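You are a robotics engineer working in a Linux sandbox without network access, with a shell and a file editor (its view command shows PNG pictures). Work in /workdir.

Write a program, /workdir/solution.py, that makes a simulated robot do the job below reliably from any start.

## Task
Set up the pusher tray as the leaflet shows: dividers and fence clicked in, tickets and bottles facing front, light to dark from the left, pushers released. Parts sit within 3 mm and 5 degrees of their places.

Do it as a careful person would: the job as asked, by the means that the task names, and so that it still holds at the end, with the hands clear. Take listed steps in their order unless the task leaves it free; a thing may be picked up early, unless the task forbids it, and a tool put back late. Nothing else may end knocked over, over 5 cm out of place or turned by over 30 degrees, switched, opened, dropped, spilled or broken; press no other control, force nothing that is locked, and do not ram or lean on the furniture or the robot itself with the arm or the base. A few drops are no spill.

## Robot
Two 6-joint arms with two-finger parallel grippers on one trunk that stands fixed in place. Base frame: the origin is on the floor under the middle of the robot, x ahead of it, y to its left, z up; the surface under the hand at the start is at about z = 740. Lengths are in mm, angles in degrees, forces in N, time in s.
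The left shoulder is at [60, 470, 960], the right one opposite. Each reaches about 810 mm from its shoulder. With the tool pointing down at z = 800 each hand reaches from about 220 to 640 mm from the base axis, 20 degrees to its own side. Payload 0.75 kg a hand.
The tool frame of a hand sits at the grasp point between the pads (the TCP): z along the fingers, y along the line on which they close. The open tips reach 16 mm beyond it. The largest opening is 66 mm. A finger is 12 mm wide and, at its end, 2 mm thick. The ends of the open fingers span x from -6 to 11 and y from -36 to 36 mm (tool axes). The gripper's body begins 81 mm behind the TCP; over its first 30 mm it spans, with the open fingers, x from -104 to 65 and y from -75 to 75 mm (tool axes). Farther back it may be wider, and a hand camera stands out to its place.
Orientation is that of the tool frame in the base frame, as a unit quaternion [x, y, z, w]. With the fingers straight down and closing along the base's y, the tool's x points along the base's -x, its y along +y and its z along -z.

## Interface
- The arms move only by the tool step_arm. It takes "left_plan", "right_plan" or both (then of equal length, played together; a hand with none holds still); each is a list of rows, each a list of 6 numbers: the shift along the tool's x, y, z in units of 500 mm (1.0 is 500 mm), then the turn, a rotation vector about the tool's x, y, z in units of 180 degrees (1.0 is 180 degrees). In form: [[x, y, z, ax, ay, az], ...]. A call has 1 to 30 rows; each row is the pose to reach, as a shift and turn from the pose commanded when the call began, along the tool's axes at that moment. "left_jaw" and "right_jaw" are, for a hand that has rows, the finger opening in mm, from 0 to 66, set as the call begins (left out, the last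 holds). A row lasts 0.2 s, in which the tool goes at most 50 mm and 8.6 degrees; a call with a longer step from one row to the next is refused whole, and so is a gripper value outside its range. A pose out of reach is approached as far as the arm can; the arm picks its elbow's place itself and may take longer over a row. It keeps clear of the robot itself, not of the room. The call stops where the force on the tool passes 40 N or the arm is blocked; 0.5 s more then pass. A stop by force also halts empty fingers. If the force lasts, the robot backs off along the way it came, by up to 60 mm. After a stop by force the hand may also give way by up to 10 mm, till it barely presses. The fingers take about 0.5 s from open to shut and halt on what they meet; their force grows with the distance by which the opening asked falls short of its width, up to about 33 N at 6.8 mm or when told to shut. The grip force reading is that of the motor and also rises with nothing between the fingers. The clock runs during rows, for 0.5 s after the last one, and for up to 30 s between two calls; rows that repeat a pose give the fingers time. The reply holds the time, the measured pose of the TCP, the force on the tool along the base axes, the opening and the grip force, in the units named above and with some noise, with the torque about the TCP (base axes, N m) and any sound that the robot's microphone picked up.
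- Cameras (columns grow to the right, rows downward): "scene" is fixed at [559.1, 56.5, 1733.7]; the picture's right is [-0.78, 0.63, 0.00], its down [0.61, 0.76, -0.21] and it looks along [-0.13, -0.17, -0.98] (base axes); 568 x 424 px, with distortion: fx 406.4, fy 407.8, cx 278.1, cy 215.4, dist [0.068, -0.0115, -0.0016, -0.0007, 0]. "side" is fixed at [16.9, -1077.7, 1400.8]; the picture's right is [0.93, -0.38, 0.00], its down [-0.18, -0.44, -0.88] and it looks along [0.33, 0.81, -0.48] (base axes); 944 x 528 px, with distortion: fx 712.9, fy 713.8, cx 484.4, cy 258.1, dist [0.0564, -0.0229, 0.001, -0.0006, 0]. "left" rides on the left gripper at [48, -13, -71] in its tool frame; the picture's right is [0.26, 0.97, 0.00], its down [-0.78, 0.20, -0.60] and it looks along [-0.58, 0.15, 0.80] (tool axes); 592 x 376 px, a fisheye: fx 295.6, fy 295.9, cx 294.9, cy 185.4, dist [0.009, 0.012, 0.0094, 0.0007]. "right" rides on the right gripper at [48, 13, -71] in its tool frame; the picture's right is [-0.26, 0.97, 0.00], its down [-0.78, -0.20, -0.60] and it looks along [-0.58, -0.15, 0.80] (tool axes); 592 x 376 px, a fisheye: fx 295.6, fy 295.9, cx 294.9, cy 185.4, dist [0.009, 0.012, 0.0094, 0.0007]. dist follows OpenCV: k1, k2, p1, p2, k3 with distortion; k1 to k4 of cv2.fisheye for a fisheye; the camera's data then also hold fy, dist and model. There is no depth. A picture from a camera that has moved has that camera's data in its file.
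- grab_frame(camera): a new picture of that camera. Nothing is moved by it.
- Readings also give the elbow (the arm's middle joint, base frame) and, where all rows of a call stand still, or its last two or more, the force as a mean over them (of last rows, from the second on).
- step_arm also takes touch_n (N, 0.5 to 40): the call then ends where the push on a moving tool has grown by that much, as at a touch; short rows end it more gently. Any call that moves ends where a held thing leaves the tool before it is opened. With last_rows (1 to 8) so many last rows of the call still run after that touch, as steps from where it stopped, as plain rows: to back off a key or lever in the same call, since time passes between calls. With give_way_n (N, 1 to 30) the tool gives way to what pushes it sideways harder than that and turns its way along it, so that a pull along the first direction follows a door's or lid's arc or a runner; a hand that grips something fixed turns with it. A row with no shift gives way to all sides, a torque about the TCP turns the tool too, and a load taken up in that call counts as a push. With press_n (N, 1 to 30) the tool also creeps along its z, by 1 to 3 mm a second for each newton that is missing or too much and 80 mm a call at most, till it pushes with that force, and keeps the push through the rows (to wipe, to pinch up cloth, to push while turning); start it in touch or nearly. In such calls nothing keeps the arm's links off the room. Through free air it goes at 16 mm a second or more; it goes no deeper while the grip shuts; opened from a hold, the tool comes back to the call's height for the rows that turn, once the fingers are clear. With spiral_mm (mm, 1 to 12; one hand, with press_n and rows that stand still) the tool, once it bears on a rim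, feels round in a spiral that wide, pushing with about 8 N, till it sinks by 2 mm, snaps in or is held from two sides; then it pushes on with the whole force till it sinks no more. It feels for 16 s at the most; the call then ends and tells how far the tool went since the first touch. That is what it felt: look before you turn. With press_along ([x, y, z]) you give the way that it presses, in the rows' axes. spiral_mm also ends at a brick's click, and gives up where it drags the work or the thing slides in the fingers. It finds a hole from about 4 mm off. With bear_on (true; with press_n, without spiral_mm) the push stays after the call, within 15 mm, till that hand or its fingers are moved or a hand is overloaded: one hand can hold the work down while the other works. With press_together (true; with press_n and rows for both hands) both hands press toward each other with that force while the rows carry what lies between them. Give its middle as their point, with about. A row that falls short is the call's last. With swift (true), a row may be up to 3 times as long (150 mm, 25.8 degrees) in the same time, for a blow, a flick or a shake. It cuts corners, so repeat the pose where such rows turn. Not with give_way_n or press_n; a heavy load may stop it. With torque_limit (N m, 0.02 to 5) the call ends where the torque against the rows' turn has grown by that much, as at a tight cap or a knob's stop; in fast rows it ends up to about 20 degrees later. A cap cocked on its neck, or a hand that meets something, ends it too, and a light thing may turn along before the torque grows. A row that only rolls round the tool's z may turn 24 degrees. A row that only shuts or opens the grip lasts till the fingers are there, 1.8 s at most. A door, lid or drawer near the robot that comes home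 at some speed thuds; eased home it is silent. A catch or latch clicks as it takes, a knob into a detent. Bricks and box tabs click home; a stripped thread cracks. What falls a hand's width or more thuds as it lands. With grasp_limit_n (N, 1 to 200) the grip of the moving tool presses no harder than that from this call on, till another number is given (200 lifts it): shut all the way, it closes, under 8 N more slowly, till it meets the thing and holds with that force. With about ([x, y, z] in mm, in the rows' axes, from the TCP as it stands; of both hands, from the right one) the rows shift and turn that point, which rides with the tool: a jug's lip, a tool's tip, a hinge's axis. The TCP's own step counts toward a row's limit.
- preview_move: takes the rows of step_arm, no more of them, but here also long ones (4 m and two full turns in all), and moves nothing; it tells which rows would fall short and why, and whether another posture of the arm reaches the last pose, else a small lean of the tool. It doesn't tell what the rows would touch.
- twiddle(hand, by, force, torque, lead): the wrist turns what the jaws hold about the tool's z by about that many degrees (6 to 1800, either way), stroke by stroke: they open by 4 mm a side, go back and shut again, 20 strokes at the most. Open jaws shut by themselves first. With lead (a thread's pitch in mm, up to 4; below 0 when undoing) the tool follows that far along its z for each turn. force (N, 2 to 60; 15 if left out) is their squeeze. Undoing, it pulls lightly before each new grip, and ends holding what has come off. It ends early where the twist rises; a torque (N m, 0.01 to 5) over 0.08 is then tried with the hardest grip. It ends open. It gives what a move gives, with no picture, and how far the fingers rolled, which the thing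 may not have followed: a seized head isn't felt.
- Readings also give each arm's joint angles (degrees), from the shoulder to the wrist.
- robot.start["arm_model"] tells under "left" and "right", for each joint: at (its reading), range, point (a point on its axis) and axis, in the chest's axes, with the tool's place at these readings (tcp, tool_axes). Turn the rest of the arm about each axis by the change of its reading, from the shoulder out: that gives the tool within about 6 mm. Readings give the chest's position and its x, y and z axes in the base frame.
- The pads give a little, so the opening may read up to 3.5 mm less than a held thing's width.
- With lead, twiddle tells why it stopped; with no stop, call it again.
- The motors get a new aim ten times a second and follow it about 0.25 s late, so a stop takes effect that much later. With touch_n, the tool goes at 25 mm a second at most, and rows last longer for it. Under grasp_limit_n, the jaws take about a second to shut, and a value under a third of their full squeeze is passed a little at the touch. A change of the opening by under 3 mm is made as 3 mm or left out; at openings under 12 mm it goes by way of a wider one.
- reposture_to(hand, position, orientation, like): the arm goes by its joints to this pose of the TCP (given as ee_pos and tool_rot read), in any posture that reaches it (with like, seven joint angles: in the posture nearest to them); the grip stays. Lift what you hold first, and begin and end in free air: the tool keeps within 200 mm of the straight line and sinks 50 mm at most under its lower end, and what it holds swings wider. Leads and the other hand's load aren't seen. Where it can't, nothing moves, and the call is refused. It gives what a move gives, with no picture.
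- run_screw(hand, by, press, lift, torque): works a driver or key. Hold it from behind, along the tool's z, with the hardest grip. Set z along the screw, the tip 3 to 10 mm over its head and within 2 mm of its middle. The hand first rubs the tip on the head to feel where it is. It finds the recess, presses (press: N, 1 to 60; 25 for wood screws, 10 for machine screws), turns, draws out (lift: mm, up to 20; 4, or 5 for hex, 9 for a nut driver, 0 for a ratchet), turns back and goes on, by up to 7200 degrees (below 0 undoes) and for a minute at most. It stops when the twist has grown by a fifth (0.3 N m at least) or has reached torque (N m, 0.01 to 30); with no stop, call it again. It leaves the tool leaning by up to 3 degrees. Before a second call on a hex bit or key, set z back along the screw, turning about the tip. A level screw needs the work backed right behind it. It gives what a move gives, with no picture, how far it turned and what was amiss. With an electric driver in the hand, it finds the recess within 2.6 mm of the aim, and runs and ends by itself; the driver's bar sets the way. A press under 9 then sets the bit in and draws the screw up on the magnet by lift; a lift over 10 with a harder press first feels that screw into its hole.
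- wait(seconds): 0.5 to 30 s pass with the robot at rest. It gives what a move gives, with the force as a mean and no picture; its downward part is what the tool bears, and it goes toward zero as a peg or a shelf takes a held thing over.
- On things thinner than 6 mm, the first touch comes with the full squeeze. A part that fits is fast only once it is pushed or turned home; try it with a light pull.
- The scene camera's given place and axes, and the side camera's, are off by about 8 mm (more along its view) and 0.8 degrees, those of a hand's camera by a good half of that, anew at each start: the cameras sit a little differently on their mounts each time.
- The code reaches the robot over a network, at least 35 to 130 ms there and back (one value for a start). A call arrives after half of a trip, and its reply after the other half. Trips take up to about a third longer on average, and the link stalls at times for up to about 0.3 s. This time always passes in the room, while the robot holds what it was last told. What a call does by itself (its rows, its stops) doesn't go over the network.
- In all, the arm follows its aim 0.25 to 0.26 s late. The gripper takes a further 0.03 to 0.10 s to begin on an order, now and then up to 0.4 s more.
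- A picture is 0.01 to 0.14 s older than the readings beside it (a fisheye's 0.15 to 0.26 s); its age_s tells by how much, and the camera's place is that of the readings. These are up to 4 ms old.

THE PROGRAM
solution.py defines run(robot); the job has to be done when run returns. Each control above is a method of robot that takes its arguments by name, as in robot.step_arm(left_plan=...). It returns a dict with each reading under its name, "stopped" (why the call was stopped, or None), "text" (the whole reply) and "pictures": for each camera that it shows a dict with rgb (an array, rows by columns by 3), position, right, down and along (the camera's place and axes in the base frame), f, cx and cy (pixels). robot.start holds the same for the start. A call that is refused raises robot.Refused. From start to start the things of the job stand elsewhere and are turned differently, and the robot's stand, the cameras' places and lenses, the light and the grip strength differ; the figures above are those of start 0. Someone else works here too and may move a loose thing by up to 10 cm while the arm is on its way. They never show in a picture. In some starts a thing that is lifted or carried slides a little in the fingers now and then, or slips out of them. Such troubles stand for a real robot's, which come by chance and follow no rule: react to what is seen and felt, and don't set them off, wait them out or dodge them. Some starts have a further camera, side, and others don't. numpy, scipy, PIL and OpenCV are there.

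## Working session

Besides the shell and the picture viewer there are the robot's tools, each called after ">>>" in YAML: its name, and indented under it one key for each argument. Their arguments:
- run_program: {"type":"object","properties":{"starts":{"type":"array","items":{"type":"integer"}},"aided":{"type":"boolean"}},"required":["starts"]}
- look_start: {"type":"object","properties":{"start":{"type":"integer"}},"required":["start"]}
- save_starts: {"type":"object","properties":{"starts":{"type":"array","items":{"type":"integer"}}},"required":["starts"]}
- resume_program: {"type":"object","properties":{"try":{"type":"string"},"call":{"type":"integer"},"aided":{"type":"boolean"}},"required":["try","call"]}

Start 0 reads:
time_s: 0.0
left_ee_pos: [346.0, 70.3, 1030.1]
left_tool_rot: [0.001, 1.0, 0.009, -0.006]
left_wrist_force: [-0.1, 0.0, -0.2]
left_torque: [0.04, -0.02, 0.02]
left_gripper_width: 66.0
left_finger_force: 0.1
left_joint angles: [54.4, 29.2, 0.0, 53.7, 0.0, 98.4, 54.2]
left_elbow: [175.0, 309.1, 1193.0]
right_ee_pos: [342.8, -239.0, 1075.0]
right_tool_rot: [-0.002, 1.0, -0.006, -0.009]
right_wrist_force: [0.0, -0.2, 0.0]
right_torque: [0.04, -0.01, 0.02]
right_gripper_width: 66.0
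right_finger_force: 0.0
right_joint angles: [39.2, 2.0, 0.0, 84.8, 0.1, 94.5, 39.0]
right_elbow: [113.9, -426.1, 1257.9]
chest position: [-0.1, 0.2, 960.0]
chest axes: [[1.0, 0.0004, 0.0], [-0.0004, 1.0, 0.0], [0.0, 0.0, 1.0]]
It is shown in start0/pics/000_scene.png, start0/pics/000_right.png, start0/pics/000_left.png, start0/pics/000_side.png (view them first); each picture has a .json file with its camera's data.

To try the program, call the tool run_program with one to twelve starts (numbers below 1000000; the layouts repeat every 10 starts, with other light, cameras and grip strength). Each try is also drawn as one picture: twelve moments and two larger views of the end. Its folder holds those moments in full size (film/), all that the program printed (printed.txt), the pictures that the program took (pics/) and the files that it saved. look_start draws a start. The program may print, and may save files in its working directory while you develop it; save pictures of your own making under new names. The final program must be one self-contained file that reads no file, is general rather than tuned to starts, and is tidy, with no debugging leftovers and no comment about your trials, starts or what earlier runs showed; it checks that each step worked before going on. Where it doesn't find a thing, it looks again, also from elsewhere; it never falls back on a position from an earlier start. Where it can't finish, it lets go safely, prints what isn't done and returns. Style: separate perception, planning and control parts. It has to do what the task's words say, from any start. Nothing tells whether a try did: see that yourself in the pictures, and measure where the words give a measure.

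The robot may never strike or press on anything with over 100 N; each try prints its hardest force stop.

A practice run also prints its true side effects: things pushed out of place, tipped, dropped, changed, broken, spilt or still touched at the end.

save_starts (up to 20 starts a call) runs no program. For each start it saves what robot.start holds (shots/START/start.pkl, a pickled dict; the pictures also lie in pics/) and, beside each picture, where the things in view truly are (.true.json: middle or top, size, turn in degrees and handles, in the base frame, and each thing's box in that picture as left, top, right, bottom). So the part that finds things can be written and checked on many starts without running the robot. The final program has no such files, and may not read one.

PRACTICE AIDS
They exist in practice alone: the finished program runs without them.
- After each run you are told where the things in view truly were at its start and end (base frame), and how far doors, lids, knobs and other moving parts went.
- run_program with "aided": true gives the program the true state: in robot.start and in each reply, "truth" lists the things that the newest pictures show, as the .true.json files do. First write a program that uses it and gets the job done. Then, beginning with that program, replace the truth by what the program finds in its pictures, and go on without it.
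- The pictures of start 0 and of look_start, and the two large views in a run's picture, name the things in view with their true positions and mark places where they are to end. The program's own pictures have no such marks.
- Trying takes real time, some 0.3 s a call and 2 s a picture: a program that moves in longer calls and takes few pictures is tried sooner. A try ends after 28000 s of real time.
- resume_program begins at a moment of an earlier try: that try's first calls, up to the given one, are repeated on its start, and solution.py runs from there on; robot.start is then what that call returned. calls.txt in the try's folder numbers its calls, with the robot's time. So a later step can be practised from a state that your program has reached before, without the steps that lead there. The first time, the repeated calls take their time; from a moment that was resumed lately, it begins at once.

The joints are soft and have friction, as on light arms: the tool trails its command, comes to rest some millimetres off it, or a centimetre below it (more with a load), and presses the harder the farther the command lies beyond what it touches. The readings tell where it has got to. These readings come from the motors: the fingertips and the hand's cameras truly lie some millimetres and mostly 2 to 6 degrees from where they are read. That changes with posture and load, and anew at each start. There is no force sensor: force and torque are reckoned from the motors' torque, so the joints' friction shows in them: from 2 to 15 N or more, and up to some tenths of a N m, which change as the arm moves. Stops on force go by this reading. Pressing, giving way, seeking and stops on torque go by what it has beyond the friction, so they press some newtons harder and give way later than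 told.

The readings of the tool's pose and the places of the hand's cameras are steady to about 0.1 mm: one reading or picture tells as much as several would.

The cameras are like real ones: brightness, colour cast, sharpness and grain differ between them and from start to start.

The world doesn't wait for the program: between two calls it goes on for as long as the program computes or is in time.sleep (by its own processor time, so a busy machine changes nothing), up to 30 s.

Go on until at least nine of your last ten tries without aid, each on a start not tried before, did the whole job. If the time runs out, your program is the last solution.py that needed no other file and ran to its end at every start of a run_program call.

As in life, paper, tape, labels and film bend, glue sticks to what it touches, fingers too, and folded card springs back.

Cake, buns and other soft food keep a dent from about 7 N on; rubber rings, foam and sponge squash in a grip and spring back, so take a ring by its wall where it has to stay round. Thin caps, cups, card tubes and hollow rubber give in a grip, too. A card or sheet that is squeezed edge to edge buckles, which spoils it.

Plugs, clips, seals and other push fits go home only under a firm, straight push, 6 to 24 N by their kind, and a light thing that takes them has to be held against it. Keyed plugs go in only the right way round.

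```bash
cd /workdir && ls -laR . | head -50 && cat start0/pics/*.json; nproc; free -g; python3 -V; pip list 2>/dev/null
```

```text
.:
total 16
drwxr-xr-x  4 agent agent 4096 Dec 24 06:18 .
drwxr-xr-x 22 root  root  4096 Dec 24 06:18 ..
drwxr-xr-x  2 agent agent 4096 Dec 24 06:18 pics
drwxr-xr-x  3 agent agent 4096 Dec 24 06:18 start0

./pics:
total 8
drwxr-xr-x 2 agent agent 4096 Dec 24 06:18 .
drwxr-xr-x 4 agent agent 4096 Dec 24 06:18 ..

./start0:
total 12
drwxr-xr-x 3 agent agent 4096 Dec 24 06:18 .
drwxr-xr-x 4 agent agent 4096 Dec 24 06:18 ..
drwxr-xr-x 2 agent agent 4096 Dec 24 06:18 pics

./start0/pics:
total 1652
drwxr-xr-x 2 agent agent   4096 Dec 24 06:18 .
drwxr-xr-x 3 agent agent   4096 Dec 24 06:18 ..
-rw-r--r-- 1 agent agent    266 Jan  1  1970 000_left.json
-rw-r--r-- 1 agent agent 317169 Jan  1  1970 000_left.png
-rw-r--r-- 1 agent agent    271 Jan  1  1970 000_right.json
-rw-r--r-- 1 agent agent 337372 Jan  1  1970 000_right.png
-rw-r--r-- 1 agent agent    271 Jan  1  1970 000_scene.json
-rw-r--r-- 1 agent agent 364753 Jan  1  1970 000_scene.png
-rw-r--r-- 1 agent agent    275 Jan  1  1970 000_side.json
-rw-r--r-- 1 agent agent 636014 Jan  1  1970 000_side.png
{"position": [299.2, 56.6, 1101.3], "right": [-0.2541, 0.967, 0.0193], "down": [0.7846, 0.1944, 0.5888], "along": [0.5656, 0.1648, -0.808], "f": 295.6, "cx": 294.9, "cy": 185.4, "fy": 295.9, "dist": [0.009, 0.012, 0.0094, 0.0007], "model": "fisheye", "age_s": 0.215}{"position": [295.2, -225.5, 1146.4], "right": [0.2513, 0.9678, -0.0186], "down": [0.7876, -0.1934, 0.585], "along": [0.5626, -0.1617, -0.8108], "f": 295.6, "cx": 294.9, "cy": 185.4, "fy": 295.9, "dist": [0.009, 0.012, 0.0094, 0.0007], "model": "fisheye", "age_s": 0.212}{"position": [559.1, 56.5, 1733.7], "right": [-0.7778, 0.6285, 0.0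], "down": [0.614, 0.7599, -0.2134], "along": [-0.1341, -0.166, -0.977], "f": 406.4, "cx": 278.1, "cy": 215.4, "fy": 407.8, "dist": [0.068, -0.0115, -0.0016, -0.0007, 0], "model": "radial", "age_s": 0.045}{"position": [16.9, -1077.7, 1400.8], "right": [0.9266, -0.3762, 0.0], "down": [-0.1801, -0.4437, -0.8779], "along": [0.3302, 0.8134, -0.4788], "f": 712.9, "cx": 484.4, "cy": 258.1, "fy": 713.8, "dist": [0.0564, -0.0229, 0.001, -0.0006, 0], "model": "radial", "age_s": 0.029}2
               total        used        free      shared  buff/cache   available
Mem:               3           0           3           0           0           3
Swap:              0           0           0
Python 3.13.15
```

View /workdir/start0/pics/000_scene.png

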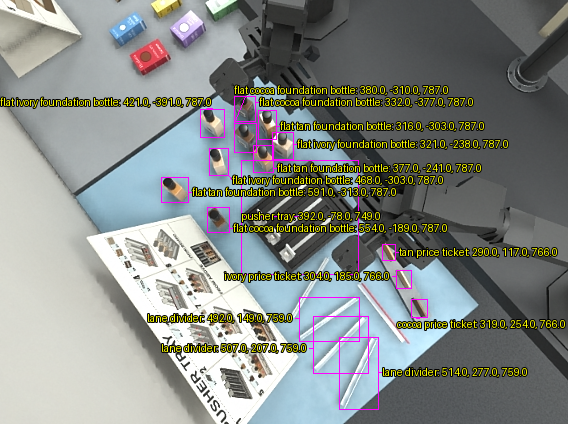

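View /workdir/start0/pics/000_right.png

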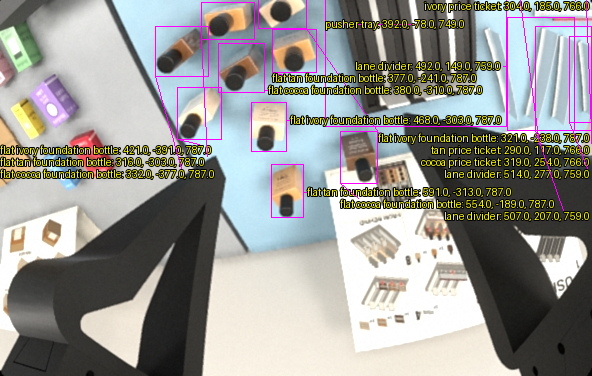

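View /workdir/start0/pics/000_left.png

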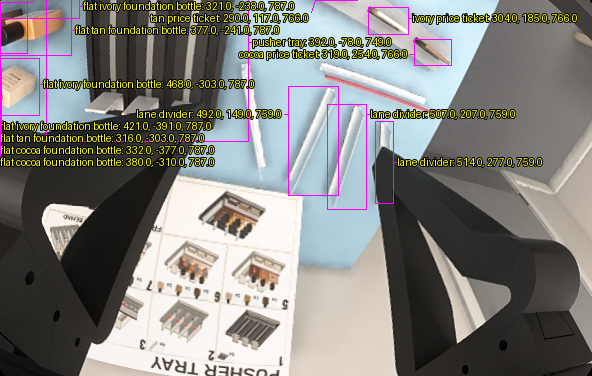

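View /workdir/start0/pics/000_side.png

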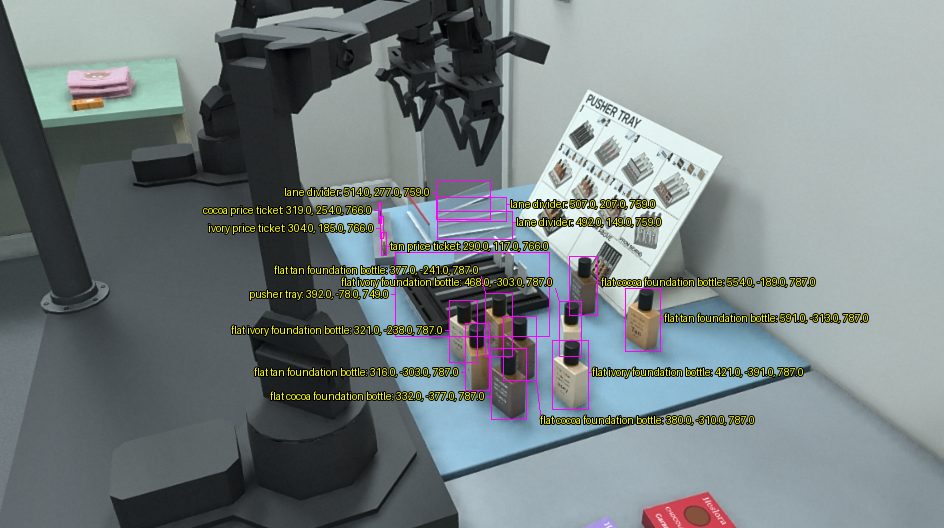

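>>> save_starts:
  starts: [0,1,2,3,4,5,6,7,8,9,10,11,12,13,14,15,16,17,18,19]

```text
shots/0: start.pkl, pics/000_scene.true.json, pics/000_right.true.json, pics/000_left.true.json, pics/000_side.true.json
shots/1: start.pkl, pics/000_scene.true.json, pics/000_right.true.json, pics/000_left.true.json, pics/000_side.true.json
shots/2: start.pkl, pics/000_scene.true.json, pics/000_right.true.json, pics/000_left.true.json, pics/000_side.true.json
shots/3: start.pkl, pics/000_scene.true.json, pics/000_right.true.json, pics/000_left.true.json, pics/000_side.true.json
shots/4: start.pkl, pics/000_scene.true.json, pics/000_right.true.json, pics/000_left.true.json, pics/000_side.true.json
shots/5: start.pkl, pics/000_scene.true.json, pics/000_right.true.json, pics/000_left.true.json, pics/000_side.true.json
shots/6: start.pkl, pics/000_scene.true.json, pics/000_right.true.json, pics/000_left.true.json, pics/000_side.true.json
shots/7: start.pkl, pics/000_scene.true.json, pics/000_right.true.json, pics/000_left.true.json, pics/000_side.true.json
shots/8: start.pkl, pics/000_scene.true.json, pics/000_right.true.json, pics/000_left.true.json, pics/000_side.true.json
shots/9: start.pkl, pics/000_scene.true.json, pics/000_right.true.json, pics/000_left.true.json, pics/000_side.true.json
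shots/10: start.pkl, pics/000_scene.true.json, pics/000_right.true.json, pics/000_left.true.json, pics/000_side.true.json
shots/11: start.pkl, pics/000_scene.true.json, pics/000_right.true.json, pics/000_left.true.json, pics/000_side.true.json
shots/12: start.pkl, pics/000_scene.true.json, pics/000_right.true.json, pics/000_left.true.json, pics/000_side.true.json
shots/13: start.pkl, pics/000_scene.true.json, pics/000_right.true.json, pics/000_left.true.json, pics/000_side.true.json
shots/14: start.pkl, pics/000_scene.true.json, pics/000_right.true.json, pics/000_left.true.json, pics/000_side.true.json
shots/15: start.pkl, pics/000_scene.true.json, pics/000_right.true.json, pics/000_left.true.json, pics/000_side.true.json
shots/16: start.pkl, pics/000_scene.true.json, pics/000_right.true.json, pics/000_left.true.json, pics/000_side.true.json
shots/17: start.pkl, pics/000_scene.true.json, pics/000_right.true.json, pics/000_left.true.json, pics/000_side.true.json
shots/18: start.pkl, pics/000_scene.true.json, pics/000_right.true.json, pics/000_left.true.json, pics/000_side.true.json
shots/19: start.pkl, pics/000_scene.true.json, pics/000_right.true.json, pics/000_left.true.json, pics/000_side.true.json
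```

```bash
cd /workdir && ls -R shots/0; cat shots/0/pics/000_scene.true.json; echo; python3 -c "
import pickle
s=pickle.load(open('shots/0/start.pkl','rb'))
for k,v in s.items():
    if k=='pictures':
        for c,p in v.items(): print(c,{a:(b if a!='rgb' else b.shape) for a,b in p.items()})
    else: print(k,v)
"; python3 -c "import cv2,scipy,numpy,PIL;print(cv2.__version__,scipy.__version__,numpy.__version__,PIL.__version__)"; python3 -c "import matplotlib; print(matplotlib.__version__)"; which gcc cc g++
```

```text
shots/0:
pics
start.pkl

shots/0/pics:
000_left.json
000_left.png
000_left.true.json
000_right.json
000_right.png
000_right.true.json
000_scene.json
000_scene.png
000_scene.true.json
000_side.json
000_side.png
000_side.true.json
{"time_s": 0.0, "things": [{"name": "pusher tray", "centre": [392.0, -78.0, 749.0], "size": [184.0, 218.0, 18.0], "yaw": -89.0, "tilt": 0, "foot_top_z": [740.0, 758.0], "box": [241, 160, 358, 274]}, {"name": "ivory price ticket", "centre": [304.0, 185.0, 766.0], "size": [42.0, 4.0, 42.0], "yaw": -102.0, "tilt": 0, "foot_top_z": [745.0, 787.0], "box": [396, 270, 411, 288]}, {"name": "flat ivory foundation bottle", "centre": [321.0, -238.0, 787.0], "size": [45.0, 26.0, 94.0], "yaw": -72.0, "tilt": 0, "foot_top_z": [740.0, 834.0], "box": [272, 132, 293, 159]}, {"name": "flat ivory foundation bottle", "centre": [421.0, -391.0, 787.0], "size": [45.0, 26.0, 94.0], "yaw": -77.0, "tilt": 0, "foot_top_z": [740.0, 834.0], "box": [200, 109, 224, 137]}, {"name": "flat ivory foundation bottle", "centre": [468.0, -303.0, 787.0], "size": [45.0, 26.0, 94.0], "yaw": -112.0, "tilt": 0, "foot_top_z": [740.0, 834.0], "box": [209, 148, 228, 175]}, {"name": "tan price ticket", "centre": [290.0, 117.0, 766.0], "size": [42.0, 4.0, 42.0], "yaw": -102.0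, "tilt": 0, "foot_top_z": [745.0, 787.0], "box": [382, 244, 395, 260]}, {"name": "flat tan foundation bottle", "centre": [316.0, -303.0, 787.0], "size": [45.0, 26.0, 94.0], "yaw": -100.0, "tilt": 0, "foot_top_z": [740.0, 834.0], "box": [258, 110, 276, 139]}, {"name": "flat tan foundation bottle", "centre": [377.0, -241.0, 787.0], "size": [45.0, 26.0, 94.0], "yaw": -86.0, "tilt": 0, "foot_top_z": [740.0, 834.0], "box": [253, 145, 273, 172]}, {"name": "flat tan foundation bottle", "centre": [591.0, -313.0, 787.0], "size": [45.0, 26.0, 94.0], "yaw": -78.0, "tilt": 0, "foot_top_z": [740.0, 834.0], "box": [161, 177, 188, 202]}, {"name": "cocoa price ticket", "centre": [319.0, 254.0, 766.0], "size": [42.0, 4.0, 42.0], "yaw": -102.0, "tilt": 0, "foot_top_z": [745.0, 787.0], "box": [411, 299, 427, 317]}, {"name": "flat cocoa foundation bottle", "centre": [332.0, -377.0, 787.0], "size": [45.0, 26.0, 94.0], "yaw": -74.0, "tilt": 0, "foot_top_z": [740.0, 834.0], "box": [234, 96, 255, 121]}, {"name": "flat cocoa foundation bottle", "centre": [380.0, -310.0, 787.0], "size": [45.0, 26.0, 94.0], "yaw": -77.0, "tilt": 0, "foot_top_z": [740.0, 834.0], "box": [234, 123, 256, 152]}, {"name": "flat cocoa foundation bottle", "centre": [554.0, -189.0, 787.0], "size": [45.0, 26.0, 94.0], "yaw": -91.0, "tilt": 0, "foot_top_z": [740.0, 834.0], "box": [207, 207, 229, 232]}, {"name": "lane divider", "centre": [514.0, 277.0, 759.0], "size": [10.0, 160.0, 38.0], "yaw": -67.0, "tilt": 0, "foot_top_z": [740.0, 778.0], "box": [339, 337, 378, 409]}, {"name": "lane divider", "centre": [507.0, 207.0, 759.0], "size": [10.0, 160.0, 38.0], "yaw": -84.0, "tilt": 0, "foot_top_z": [740.0, 778.0], "box": [313, 316, 368, 373]}, {"name": "lane divider", "centre": [492.0, 149.0, 759.0], "size": [10.0, 160.0, 38.0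], "yaw": -95.0, "tilt": 0, "foot_top_z": [740.0, 778.0], "box": [299, 297, 359, 341]}]}
stopped None
text time_s: 0.0
left_ee_pos: [346.0, 70.3, 1030.1]
left_tool_rot: [0.001, 1.0, 0.009, -0.006]
left_wrist_force: [-0.1, 0.0, -0.2]
left_torque: [0.04, -0.02, 0.02]
left_gripper_width: 66.0
left_finger_force: 0.1
left_joint angles: [54.4, 29.2, 0.0, 53.7, 0.0, 98.4, 54.2]
left_elbow: [175.0, 309.1, 1193.0]
right_ee_pos: [342.8, -239.0, 1075.0]
right_tool_rot: [-0.002, 1.0, -0.006, -0.009]
right_wrist_force: [0.0, -0.2, 0.0]
right_torque: [0.04, -0.01, 0.02]
right_gripper_width: 66.0
right_finger_force: 0.0
right_joint angles: [39.2, 2.0, 0.0, 84.8, 0.1, 94.5, 39.0]
right_elbow: [113.9, -426.1, 1257.9]
chest position: [-0.1, 0.2, 960.0]
chest axes: [[1.0, 0.0004, 0.0], [-0.0004, 1.0, 0.0], [0.0, 0.0, 1.0]]
time_s 0.0
left_ee_pos [346.0, 70.3, 1030.1]
left_tool_rot [0.001, 1.0, 0.009, -0.006]
left_wrist_force [-0.1, 0.0, -0.2]
left_torque [0.04, -0.02, 0.02]
left_gripper_width 66.0
left_finger_force 0.1
left_joint angles [54.4, 29.2, 0.0, 53.7, 0.0, 98.4, 54.2]
left_elbow [175.0, 309.1, 1193.0]
right_ee_pos [342.8, -239.0, 1075.0]
right_tool_rot [-0.002, 1.0, -0.006, -0.009]
right_wrist_force [0.0, -0.2, 0.0]
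right_torque [0.04, -0.01, 0.02]
right_gripper_width 66.0
right_finger_force 0.0
right_joint angles [39.2, 2.0, 0.0, 84.8, 0.1, 94.5, 39.0]
right_elbow [113.9, -426.1, 1257.9]
chest position [-0.1, 0.2, 960.0]
chest axes [[1.0, 0.0004, 0.0], [-0.0004, 1.0, 0.0], [0.0, 0.0, 1.0]]
scene {'position': array([ 559.1,   56.5, 1733.7]), 'right': array([-0.7778,  0.6285,  0.    ]), 'down': array([ 0.614 ,  0.7599, -0.2134]), 'along': array([-0.1341, -0.166 , -0.977 ]), 'f': 406.4, 'cx': 278.1, 'cy': 215.4, 'fy': 407.8, 'dist': array([ 0.068 , -0.0115, -0.0016, -0.0007,  0.    ]), 'model': 'radial', 'age_s': 0.045, 'rgb': (424, 568, 3)}
right {'position': array([ 295.2, -225.5, 1146.4]), 'right': array([ 0.2513,  0.9678, -0.0186]), 'down': array([ 0.7876, -0.1934,  0.585 ]), 'along': array([ 0.5626, -0.1617, -0.8108]), 'f': 295.6, 'cx': 294.9, 'cy': 185.4, 'fy': 295.9, 'dist': array([0.009 , 0.012 , 0.0094, 0.0007]), 'model': 'fisheye', 'age_s': 0.212, 'rgb': (376, 592, 3)}
left {'position': array([ 299.2,   56.6, 1101.3]), 'right': array([-0.2541,  0.967 ,  0.0193]), 'down': array([0.7846, 0.1944, 0.5888]), 'along': array([ 0.5656,  0.1648, -0.808 ]), 'f': 295.6, 'cx': 294.9, 'cy': 185.4, 'fy': 295.9, 'dist': array([0.009 , 0.012 , 0.0094, 0.0007]), 'model': 'fisheye', 'age_s': 0.215, 'rgb': (376, 592, 3)}
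side {'position': array([   16.9, -1077.7,  1400.8]), 'right': array([ 0.9266, -0.3762,  0.    ]), 'down': array([-0.1801, -0.4437, -0.8779]), 'along': array([ 0.3302,  0.8134, -0.4788]), 'f': 712.9, 'cx': 484.4, 'cy': 258.1, 'fy': 713.8, 'dist': array([ 0.0564, -0.0229,  0.001 , -0.0006,  0.    ]), 'model': 'radial', 'age_s': 0.029, 'rgb': (528, 944, 3)}
arm_model {'left': {'at': [54.42, 29.23, 0.0, 53.67, 0.04, 98.38, 54.21], 'range': [[-175.0, 175.0], [-104.0, 70.0], [0.0, 0.0], [2.0, 178.0], [-175.0, 175.0], [-105.0, 126.0], [-175.0, 175.0]], 'point': [[60.0, 470.0, -48.0], [60.0, 470.0, 0.0], [60.0, 470.0, 0.0], [175.5, 308.6, 232.7], [291.0, 147.2, 257.4], [348.7, 66.5, 269.8], [347.3, 68.3, 165.0]], 'axis': [[0.0, 0.0, -1.0], [0.8133, 0.5819, 0.0], [0.0, 0.0, 0.0], [0.8133, 0.5819, 0.0], [-0.5775, 0.807, -0.1235], [0.8133, 0.5818, -0.0007], [0.0137, -0.0178, 0.9997]], 'slides': [False, False, False, False, False, False, False], 'tcp': [346.1, 70.0, 70.1], 'tool_axes': [[-0.9999, 0.0028, 0.0129], [0.003, 0.9998, 0.0178], [-0.0129, 0.0178, -0.9998]]}, 'right': {'at': [39.21, 1.96, 0.0, 84.81, 0.07, 94.49, 38.96], 'range': [[-175.0, 175.0], [-104.0, 70.0], [0.0, 0.0], [2.0, 178.0], [-175.0, 175.0], [-105.0, 126.0], [-175.0, 175.0]], 'point': [[60.0, -470.0, -48.0], [60.0, -470.0, 0.0], [60.0, -470.0, 0.0], [114.1, -425.9, 297.8], [268.8, -299.7, 309.1], [346.2, -236.6, 314.7], [344.3, -237.9, 210.0]], 'axis': [[0.0, 0.0, 1.0], [-0.6321, 0.7749, 0.0], [0.0, 0.0, 0.0], [-0.6321, 0.7749, 0.0], [0.7737, 0.6311, 0.0563], [-0.6322, 0.7748, 0.0013], [-0.0178, -0.0129, -0.9998]], 'slides': [False, False, False, False, False, False, False], 'tcp': [342.7, -239.1, 115.0], 'tool_axes': [[-0.9998, -0.0034, 0.0171], [-0.0036, 0.9999, -0.0128], [-0.017, -0.0129, -0.9998]]}}
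4.12.0 1.16.1 2.3.5 12.3.0Traceback (most recent call last):
  File "<string>", line 1, in <module>
    import matplotlib; print(matplotlib.__version__)
    ^^^^^^^^^^^^^^^^^
ModuleNotFoundError: No module named 'matplotlib'
which: no gcc in (/usr/local/sbin:/usr/local/bin:/usr/sbin:/usr/bin:/sbin:/bin)
which: no cc in (/usr/local/sbin:/usr/local/bin:/usr/sbin:/usr/bin:/sbin:/bin)
which: no g++ in (/usr/local/sbin:/usr/local/bin:/usr/sbin:/usr/bin:/sbin:/bin)
```

```bash
cd /workdir && mkdir -p v && cat > mont.py <<'E'
import sys,cv2,numpy as np
def mont(ims,cols):
    h=max(i.shape[0] for i in ims); w=max(i.shape[1] for i in ims)
    rows=(len(ims)+cols-1)//cols
    o=np.zeros((rows*h,cols*w,3),np.uint8)
    for k,i in enumerate(ims):
        o[k//cols*h:k//cols*h+i.shape[0],k%cols*w:k%cols*w+i.shape[1]]=i
    return o
if __name__=='__main__':
    out=sys.argv[1];cols=int(sys.argv[2]);sc=float(sys.argv[3])
    ims=[cv2.resize(cv2.imread(f),None,fx=sc,fy=sc,interpolation=cv2.INTER_CUBIC if sc>1 else cv2.INTER_AREA) for f in sys.argv[4:]]
    cv2.imwrite(out,mont(ims,cols))
E
python3 mont.py v/a.png 3 1 shots/{0,1,2,3,4,5,6,7,8}/pics/000_scene.png; python3 mont.py v/b.png 1 2 shots/0/pics/000_side.png; python3 - <<'E'
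import json,glob,pickle
for s in range(20):
    T={}
    for f in glob.glob(f'/workdir/shots/{s}/pics/*.true.json'):
        for t in json.load(open(f))['things']:
            T[(t['name'],tuple(t['centre']))]=t
    st=pickle.load(open(f'/workdir/shots/{s}/start.pkl','rb'))
    print('---',s,st['chest position'],list(st['pictures']), st['left_ee_pos'], st['right_ee_pos'])
    if s<3 or s==10:
      for k in sorted(T): t=T[k]; print('  ',t['name'],t['centre'],t['size'],t['yaw'],t['tilt'],t['foot_top_z'],{a:b for a,b in t.items() if a not in('name','centre','size','yaw','tilt','foot_top_z','box')})
E
```

```text
--- 0 [-0.1, 0.2, 960.0] ['scene', 'right', 'left', 'side'] [346.0, 70.3, 1030.1] [342.8, -239.0, 1075.0]
   cocoa price ticket [319.0, 254.0, 766.0] [42.0, 4.0, 42.0] -102.0 0 [745.0, 787.0] {}
   flat cocoa foundation bottle [332.0, -377.0, 787.0] [45.0, 26.0, 94.0] -74.0 0 [740.0, 834.0] {}
   flat cocoa foundation bottle [380.0, -310.0, 787.0] [45.0, 26.0, 94.0] -77.0 0 [740.0, 834.0] {}
   flat cocoa foundation bottle [554.0, -189.0, 787.0] [45.0, 26.0, 94.0] -91.0 0 [740.0, 834.0] {}
   flat ivory foundation bottle [321.0, -238.0, 787.0] [45.0, 26.0, 94.0] -72.0 0 [740.0, 834.0] {}
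   flat ivory foundation bottle [421.0, -391.0, 787.0] [45.0, 26.0, 94.0] -77.0 0 [740.0, 834.0] {}
   flat ivory foundation bottle [468.0, -303.0, 787.0] [45.0, 26.0, 94.0] -112.0 0 [740.0, 834.0] {}
   flat tan foundation bottle [316.0, -303.0, 787.0] [45.0, 26.0, 94.0] -100.0 0 [740.0, 834.0] {}
   flat tan foundation bottle [377.0, -241.0, 787.0] [45.0, 26.0, 94.0] -86.0 0 [740.0, 834.0] {}
   flat tan foundation bottle [591.0, -313.0, 787.0] [45.0, 26.0, 94.0] -78.0 0 [740.0, 834.0] {}
   ivory price ticket [304.0, 185.0, 766.0] [42.0, 4.0, 42.0] -102.0 0 [745.0, 787.0] {}
   lane divider [492.0, 149.0, 759.0] [10.0, 160.0, 38.0] -95.0 0 [740.0, 778.0] {}
   lane divider [507.0, 207.0, 759.0] [10.0, 160.0, 38.0] -84.0 0 [740.0, 778.0] {}
   lane divider [514.0, 277.0, 759.0] [10.0, 160.0, 38.0] -67.0 0 [740.0, 778.0] {}
   pusher tray [392.0, -78.0, 749.0] [184.0, 218.0, 18.0] -89.0 0 [740.0, 758.0] {}
   tan price ticket [290.0, 117.0, 766.0] [42.0, 4.0, 42.0] -102.0 0 [745.0, 787.0] {}
--- 1 [0.1, 0.2, 959.9] ['scene', 'right', 'left', 'side'] [351.7, -3.8, 949.1] [463.6, -371.5, 1029.4]
   cocoa price ticket [274.0, 194.0, 766.0] [42.0, 4.0, 42.0] -89.0 0 [745.0, 787.0] {}
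   flat cocoa foundation bottle [326.0, -333.0, 787.0] [45.0, 26.0, 94.0] -106.0 0 [740.0, 834.0] {}
   flat cocoa foundation bottle [385.0, -299.0, 787.0] [45.0, 26.0, 94.0] -80.0 0 [740.0, 834.0] {}
   flat cocoa foundation bottle [518.0, -233.0, 787.0] [45.0, 26.0, 94.0] -83.0 0 [740.0, 834.0] {}
   flat ivory foundation bottle [328.0, -238.0, 787.0] [45.0, 26.0, 94.0] -90.0 0 [740.0, 834.0] {}
   flat ivory foundation bottle [414.0, -375.0, 787.0] [45.0, 26.0, 94.0] -122.0 0 [740.0, 834.0] {}
   flat ivory foundation bottle [469.0, -305.0, 787.0] [45.0, 26.0, 94.0] -82.0 0 [740.0, 834.0] {}
   flat tan foundation bottle [270.0, -233.0, 787.0] [45.0, 26.0, 94.0] -82.0 0 [740.0, 834.0] {}
   flat tan foundation bottle [401.0, -229.0, 787.0] [45.0, 26.0, 94.0] -79.0 0 [740.0, 834.0] {}
   flat tan foundation bottle [514.0, -396.0, 787.0] [45.0, 26.0, 94.0] -90.0 0 [740.0, 834.0] {}
   ivory price ticket [275.0, 124.0, 766.0] [42.0, 4.0, 42.0] -89.0 0 [745.0, 787.0] {}
   lane divider [542.0, 259.0, 759.0] [10.0, 160.0, 38.0] -88.0 0 [740.0, 778.0] {}
   lane divider [547.0, 145.0, 759.0] [10.0, 160.0, 38.0] -92.0 0 [740.0, 778.0] {}
   lane divider [597.0, 192.0, 759.0] [10.0, 160.0, 38.0] -96.0 0 [740.0, 778.0] {}
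   pusher tray [400.0, -94.0, 749.0] [184.0, 218.0, 18.0] -91.0 0 [740.0, 758.0] {}
   tan price ticket [276.0, 54.0, 766.0] [42.0, 4.0, 42.0] -89.0 0 [745.0, 787.0] {}
--- 2 [0.0, 0.2, 960.0] ['scene', 'right', 'left', 'side'] [344.8, 70.0, 971.1] [434.7, -310.6, 992.8]
   cocoa price ticket [281.0, 192.0, 766.0] [42.0, 4.0, 42.0] -88.0 0 [745.0, 787.0] {}
   flat cocoa foundation bottle [281.0, -351.0, 787.0] [45.0, 26.0, 94.0] -104.0 0 [740.0, 834.0] {}
   flat cocoa foundation bottle [400.0, -312.0, 787.0] [45.0, 26.0, 94.0] -92.0 0 [740.0, 834.0] {}
   flat cocoa foundation bottle [529.0, -194.0, 787.0] [45.0, 26.0, 94.0] -99.0 0 [740.0, 834.0] {}
   flat ivory foundation bottle [343.0, -189.0, 787.0] [45.0, 26.0, 94.0] -115.0 0 [740.0, 834.0] {}
   flat ivory foundation bottle [438.0, -403.0, 787.0] [45.0, 26.0, 94.0] -74.0 0 [740.0, 834.0] {}
   flat ivory foundation bottle [597.0, -312.0, 787.0] [45.0, 26.0, 94.0] -103.0 0 [740.0, 834.0] {}
   flat tan foundation bottle [306.0, -275.0, 787.0] [45.0, 26.0, 94.0] -59.0 0 [740.0, 834.0] {}
   flat tan foundation bottle [402.0, -215.0, 787.0] [45.0, 26.0, 94.0] -75.0 0 [740.0, 834.0] {}
   flat tan foundation bottle [476.0, -296.0, 787.0] [45.0, 26.0, 94.0] -86.0 0 [740.0, 834.0] {}
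   ivory price ticket [284.0, 122.0, 766.0] [42.0, 4.0, 42.0] -88.0 0 [745.0, 787.0] {}
   lane divider [496.0, 140.0, 759.0] [10.0, 160.0, 38.0] -86.0 0 [740.0, 778.0] {}
   lane divider [516.0, 264.0, 759.0] [10.0, 160.0, 38.0] -77.0 0 [740.0, 778.0] {}
   lane divider [560.0, 188.0, 759.0] [10.0, 160.0, 38.0] -93.0 0 [740.0, 778.0] {}
   pusher tray [441.0, -39.0, 749.0] [184.0, 218.0, 18.0] -89.0 0 [740.0, 758.0] {}
   tan price ticket [287.0, 52.0, 766.0] [42.0, 4.0, 42.0] -88.0 0 [745.0, 787.0] {}
--- 3 [-0.2, -0.0, 960.0] ['scene', 'right', 'left', 'side'] [289.0, 9.8, 1055.1] [364.6, -294.2, 1031.7]
--- 4 [-0.1, 0.0, 960.0] ['scene', 'right', 'left', 'side'] [288.1, 25.4, 1058.2] [406.8, -324.1, 1015.4]
--- 5 [-0.0, 0.0, 960.0] ['scene', 'right', 'left', 'side'] [287.6, 33.2, 1049.7] [371.1, -279.8, 1045.4]
--- 6 [0.3, 0.2, 959.9] ['scene', 'right', 'left', 'side'] [351.3, 25.1, 1011.2] [320.4, -328.3, 1034.8]
--- 7 [-0.1, 0.2, 960.0] ['scene', 'right', 'left', 'side'] [352.1, 14.5, 1020.6] [339.3, -337.0, 986.3]
--- 8 [-0.1, -0.0, 960.0] ['scene', 'right', 'left', 'side'] [288.9, 14.8, 1063.6] [425.6, -390.0, 994.5]
--- 9 [-0.1, -0.1, 959.9] ['scene', 'right', 'left', 'side'] [352.0, 22.0, 1000.5] [417.1, -391.2, 1035.1]
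--- 10 [0.1, -0.0, 960.1] ['scene', 'right', 'left', 'side'] [287.6, 26.9, 1044.7] [316.1, -273.5, 1068.4]
   cocoa price ticket [319.0, 254.0, 766.0] [42.0, 4.0, 42.0] -102.0 0 [745.0, 787.0] {}
   flat cocoa foundation bottle [332.0, -377.0, 787.0] [45.0, 26.0, 94.0] -74.0 0 [740.0, 834.0] {}
   flat cocoa foundation bottle [380.0, -310.0, 787.0] [45.0, 26.0, 94.0] -77.0 0 [740.0, 834.0] {}
   flat cocoa foundation bottle [554.0, -189.0, 787.0] [45.0, 26.0, 94.0] -91.0 0 [740.0, 834.0] {}
   flat ivory foundation bottle [321.0, -238.0, 787.0] [45.0, 26.0, 94.0] -72.0 0 [740.0, 834.0] {}
   flat ivory foundation bottle [421.0, -391.0, 787.0] [45.0, 26.0, 94.0] -77.0 0 [740.0, 834.0] {}
   flat ivory foundation bottle [468.0, -303.0, 787.0] [45.0, 26.0, 94.0] -112.0 0 [740.0, 834.0] {}
   flat tan foundation bottle [316.0, -303.0, 787.0] [45.0, 26.0, 94.0] -100.0 0 [740.0, 834.0] {}
   flat tan foundation bottle [377.0, -241.0, 787.0] [45.0, 26.0, 94.0] -86.0 0 [740.0, 834.0] {}
   flat tan foundation bottle [591.0, -313.0, 787.0] [45.0, 26.0, 94.0] -78.0 0 [740.0, 834.0] {}
   ivory price ticket [304.0, 185.0, 766.0] [42.0, 4.0, 42.0] -102.0 0 [745.0, 787.0] {}
   lane divider [492.0, 149.0, 759.0] [10.0, 160.0, 38.0] -95.0 0 [740.0, 778.0] {}
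   lane divider [507.0, 207.0, 759.0] [10.0, 160.0, 38.0] -84.0 0 [740.0, 778.0] {}
   lane divider [514.0, 277.0, 759.0] [10.0, 160.0, 38.0] -67.0 0 [740.0, 778.0] {}
   pusher tray [392.0, -78.0, 749.0] [184.0, 218.0, 18.0] -89.0 0 [740.0, 758.0] {}
   tan price ticket [290.0, 117.0, 766.0] [42.0, 4.0, 42.0] -102.0 0 [745.0, 787.0] {}
--- 11 [0.1, -0.1, 960.0] ['scene', 'right', 'left', 'side'] [351.6, 21.1, 978.6] [403.5, -350.2, 991.9]
--- 12 [0.2, -0.1, 960.0] ['scene', 'right', 'left', 'side'] [287.6, 21.6, 1074.5] [458.1, -383.3, 1016.5]
--- 13 [0.0, 0.0, 960.0] ['scene', 'right', 'left', 'side'] [352.0, 8.9, 949.1] [406.1, -363.4, 1001.8]
--- 14 [0.1, 0.0, 960.1] ['scene', 'right', 'left', 'side'] [352.1, -1.5, 948.8] [339.0, -296.0, 1056.3]
--- 15 [-0.0, -0.2, 959.8] ['scene', 'right', 'left', 'side'] [288.4, 21.3, 1034.2] [409.7, -438.8, 1045.1]
--- 16 [0.1, -0.1, 960.0] ['scene', 'right', 'left', 'side'] [351.4, -5.2, 949.0] [387.8, -395.6, 1029.2]
--- 17 [-0.0, -0.0, 960.1] ['scene', 'right', 'left', 'side'] [286.5, 39.4, 1066.7] [428.0, -359.2, 1011.9]
--- 18 [0.0, -0.2, 959.9] ['scene', 'right', 'left', 'side'] [345.0, 78.4, 1029.3] [344.6, -236.8, 1003.3]
--- 19 [0.0, 0.0, 960.0] ['scene', 'right', 'left', 'side'] [351.9, -1.6, 949.1] [408.6, -319.5, 1051.2]
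```

View /workdir/v/a.png

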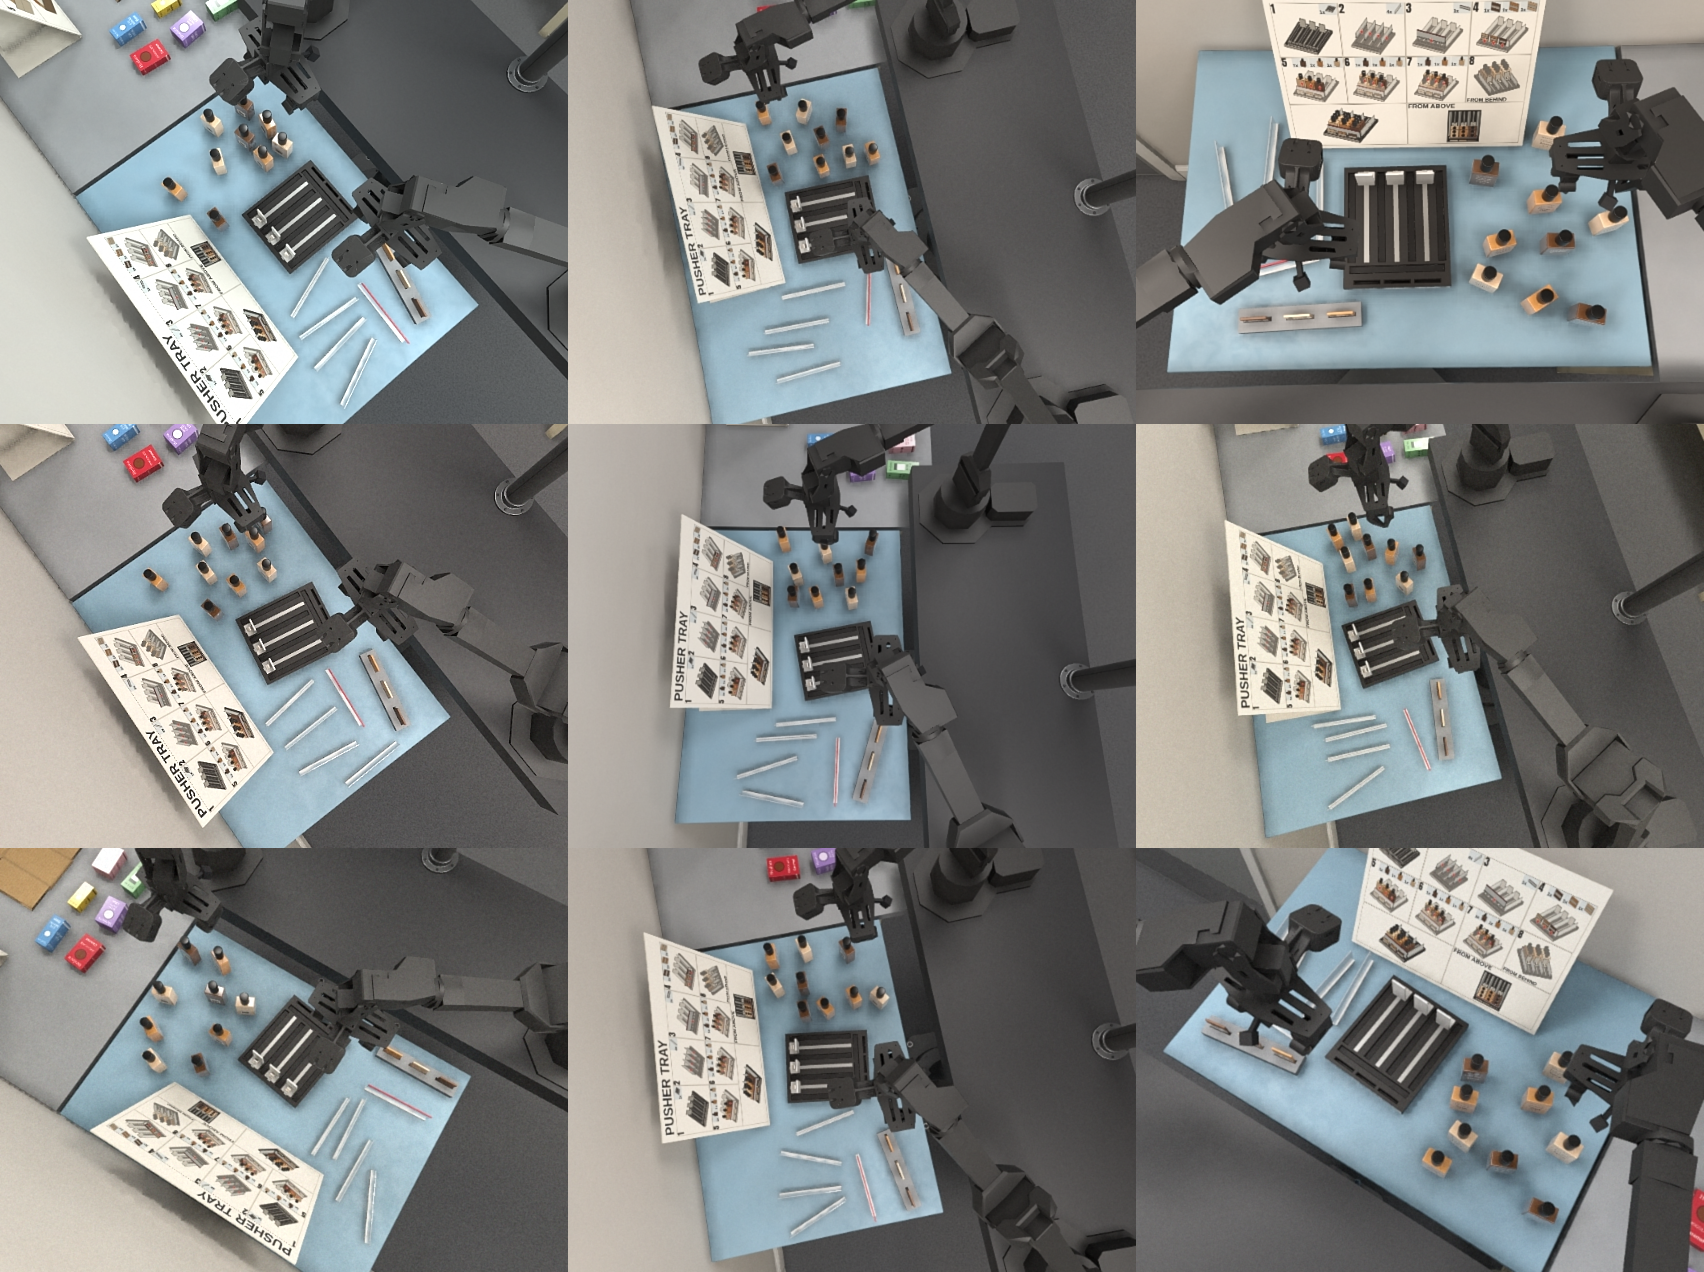

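View /workdir/v/b.png

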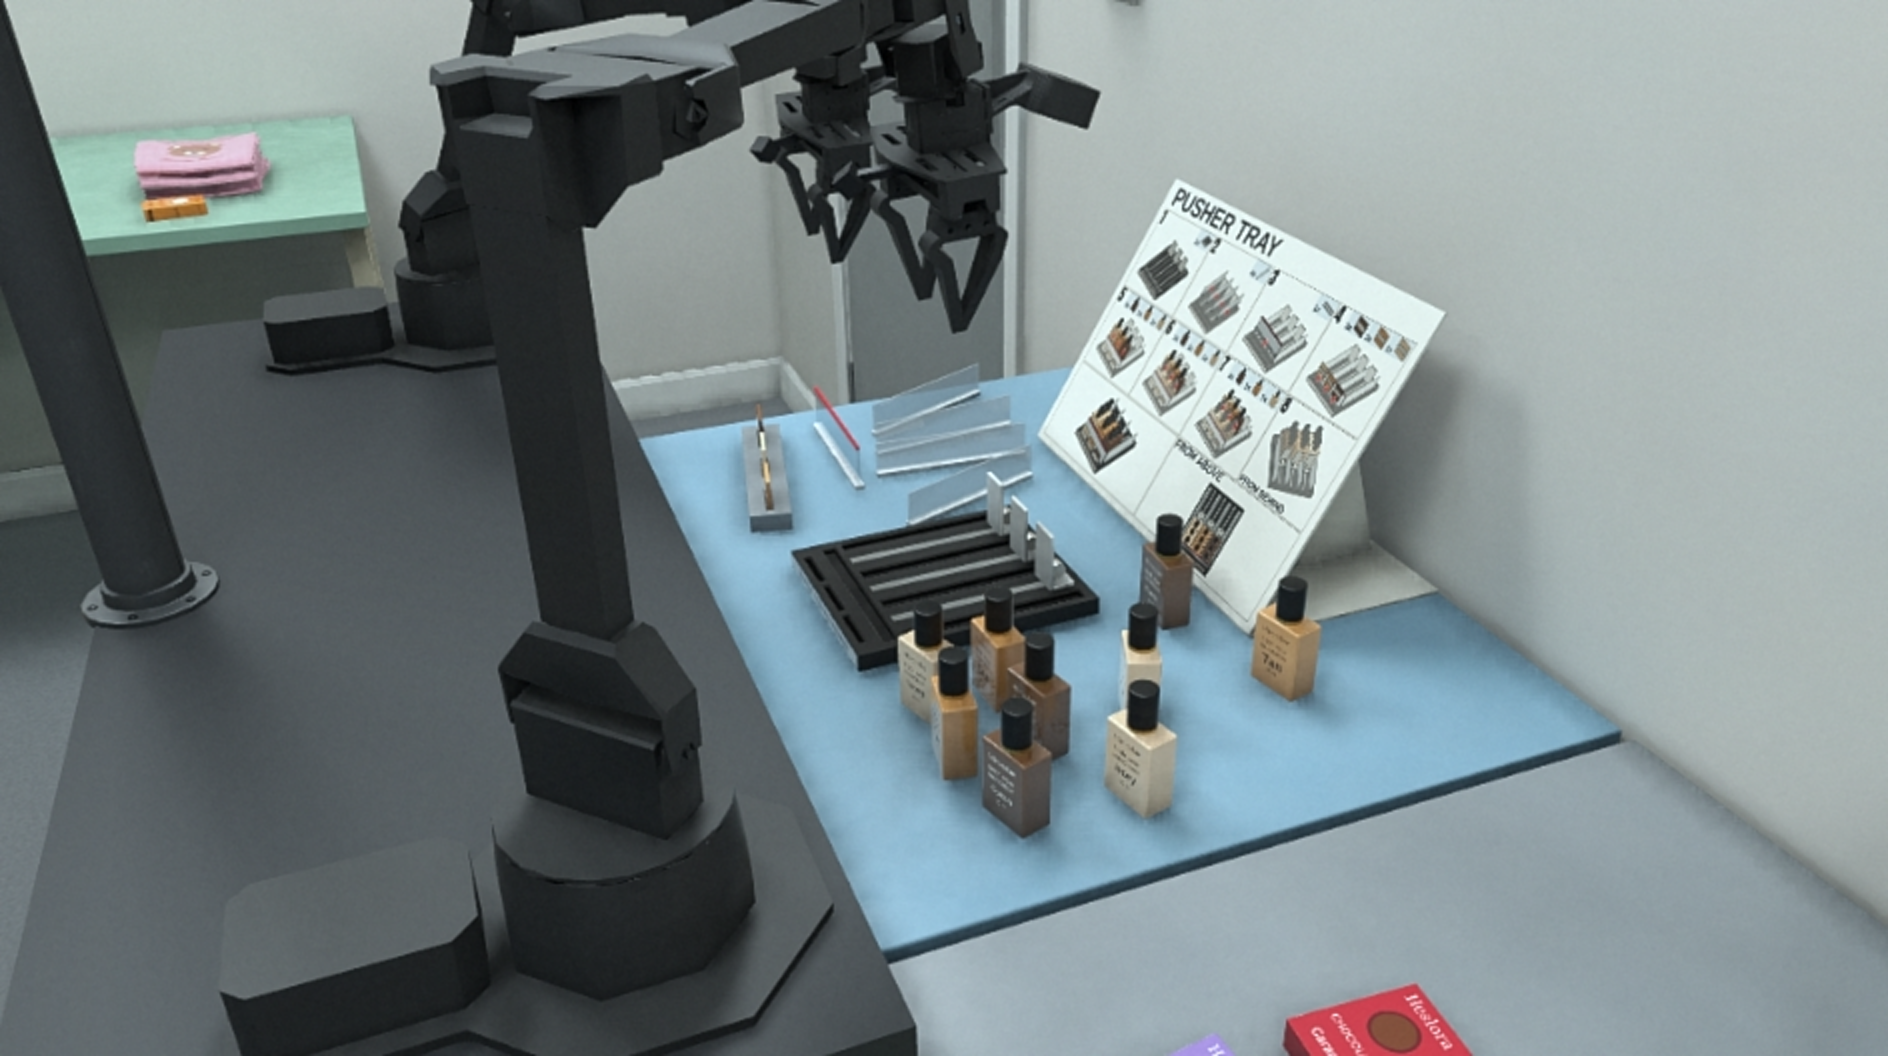

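```bash
cd /workdir && cat > solution.py <<'E'
import numpy as np, pickle
from scipy.spatial.transform import Rotation as Rot
DOWN=np.diag([-1.,1,-1])
def Rz(a): return Rot.from_euler('z',a,degrees=True).as_matrix()
def Ry(a): return Rot.from_euler('y',a,degrees=True).as_matrix()
def Rx(a): return Rot.from_euler('x',a,degrees=True).as_matrix()
class Arm:
    def __init__(s,robot,h):
        s.r=robot;s.h=h
        s.p=np.array(robot.start[h+'_ee_pos']);s.R=Rot.from_quat(robot.start[h+'_tool_rot']).as_matrix()
    def go(s,p,R,v=35,**k):
        d=s.R.T@(np.array(p)-s.p); w=Rot.from_matrix(s.R.T@R).as_rotvec(degrees=True)
        n=int(max(1,np.ceil(np.linalg.norm(d)/v),np.ceil(np.linalg.norm(w)/7)))
        rows=[list(np.r_[d/500,w/180]*(i+1)/n) for i in range(n)]
        rows+= [rows[-1]]*2
        o=s.r.step_arm(**{s.h+'_plan':rows},**k)
        s.p=np.array(p,float);s.R=R
        m=Rot.from_quat(o[s.h+'_tool_rot']).as_matrix()
        print(s.h,'cmd',np.round(s.p,1),'err',np.round(np.array(o[s.h+'_ee_pos'])-s.p,1),np.round(Rot.from_matrix(m@R.T).as_rotvec(degrees=True),1),o['stopped'],o[s.h+'_wrist_force'],o[s.h+'_joint angles'])
        return o
def run(robot):
    L=Arm(robot,'left');R=Arm(robot,'right')
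    o=L.go([330,200,1000],DOWN)
    print(o['text']); print({k:v for k,v in o.items() if k not in('text','pictures')}); print(list(o['pictures']))
    g=robot.grab_frame(camera='scene'); print(g['text']); print(list(g))
    for p,Q in [([400,-78,900],DOWN),([380,-78,850],Ry(20)@DOWN),([440,-78,850],Ry(30)@DOWN),([330,-78,820],DOWN),([480,-78,830],Ry(20)@DOWN),([540,0,900],Ry(-20)@DOWN),([580,-20,930],Ry(-25)@DOWN),([600,-20,960],Ry(-25)@DOWN),([580,-20,860],Ry(-25)@DOWN),([400,-300,1000],DOWN)]:
        R.go(p,Q); robot.grab_frame(camera='right')
    for p,Q in [([540,130,900],Ry(-20)@DOWN),([590,130,930],Ry(-25)@DOWN),([610,130,980],Ry(-25)@DOWN),([580,130,860],Ry(-25)@DOWN),([480,200,850],DOWN),([350,200,850],DOWN),([280,185,850],DOWN)]:
        L.go(p,Q); robot.grab_frame(camera='left')
E
```

```text
(no output)
```

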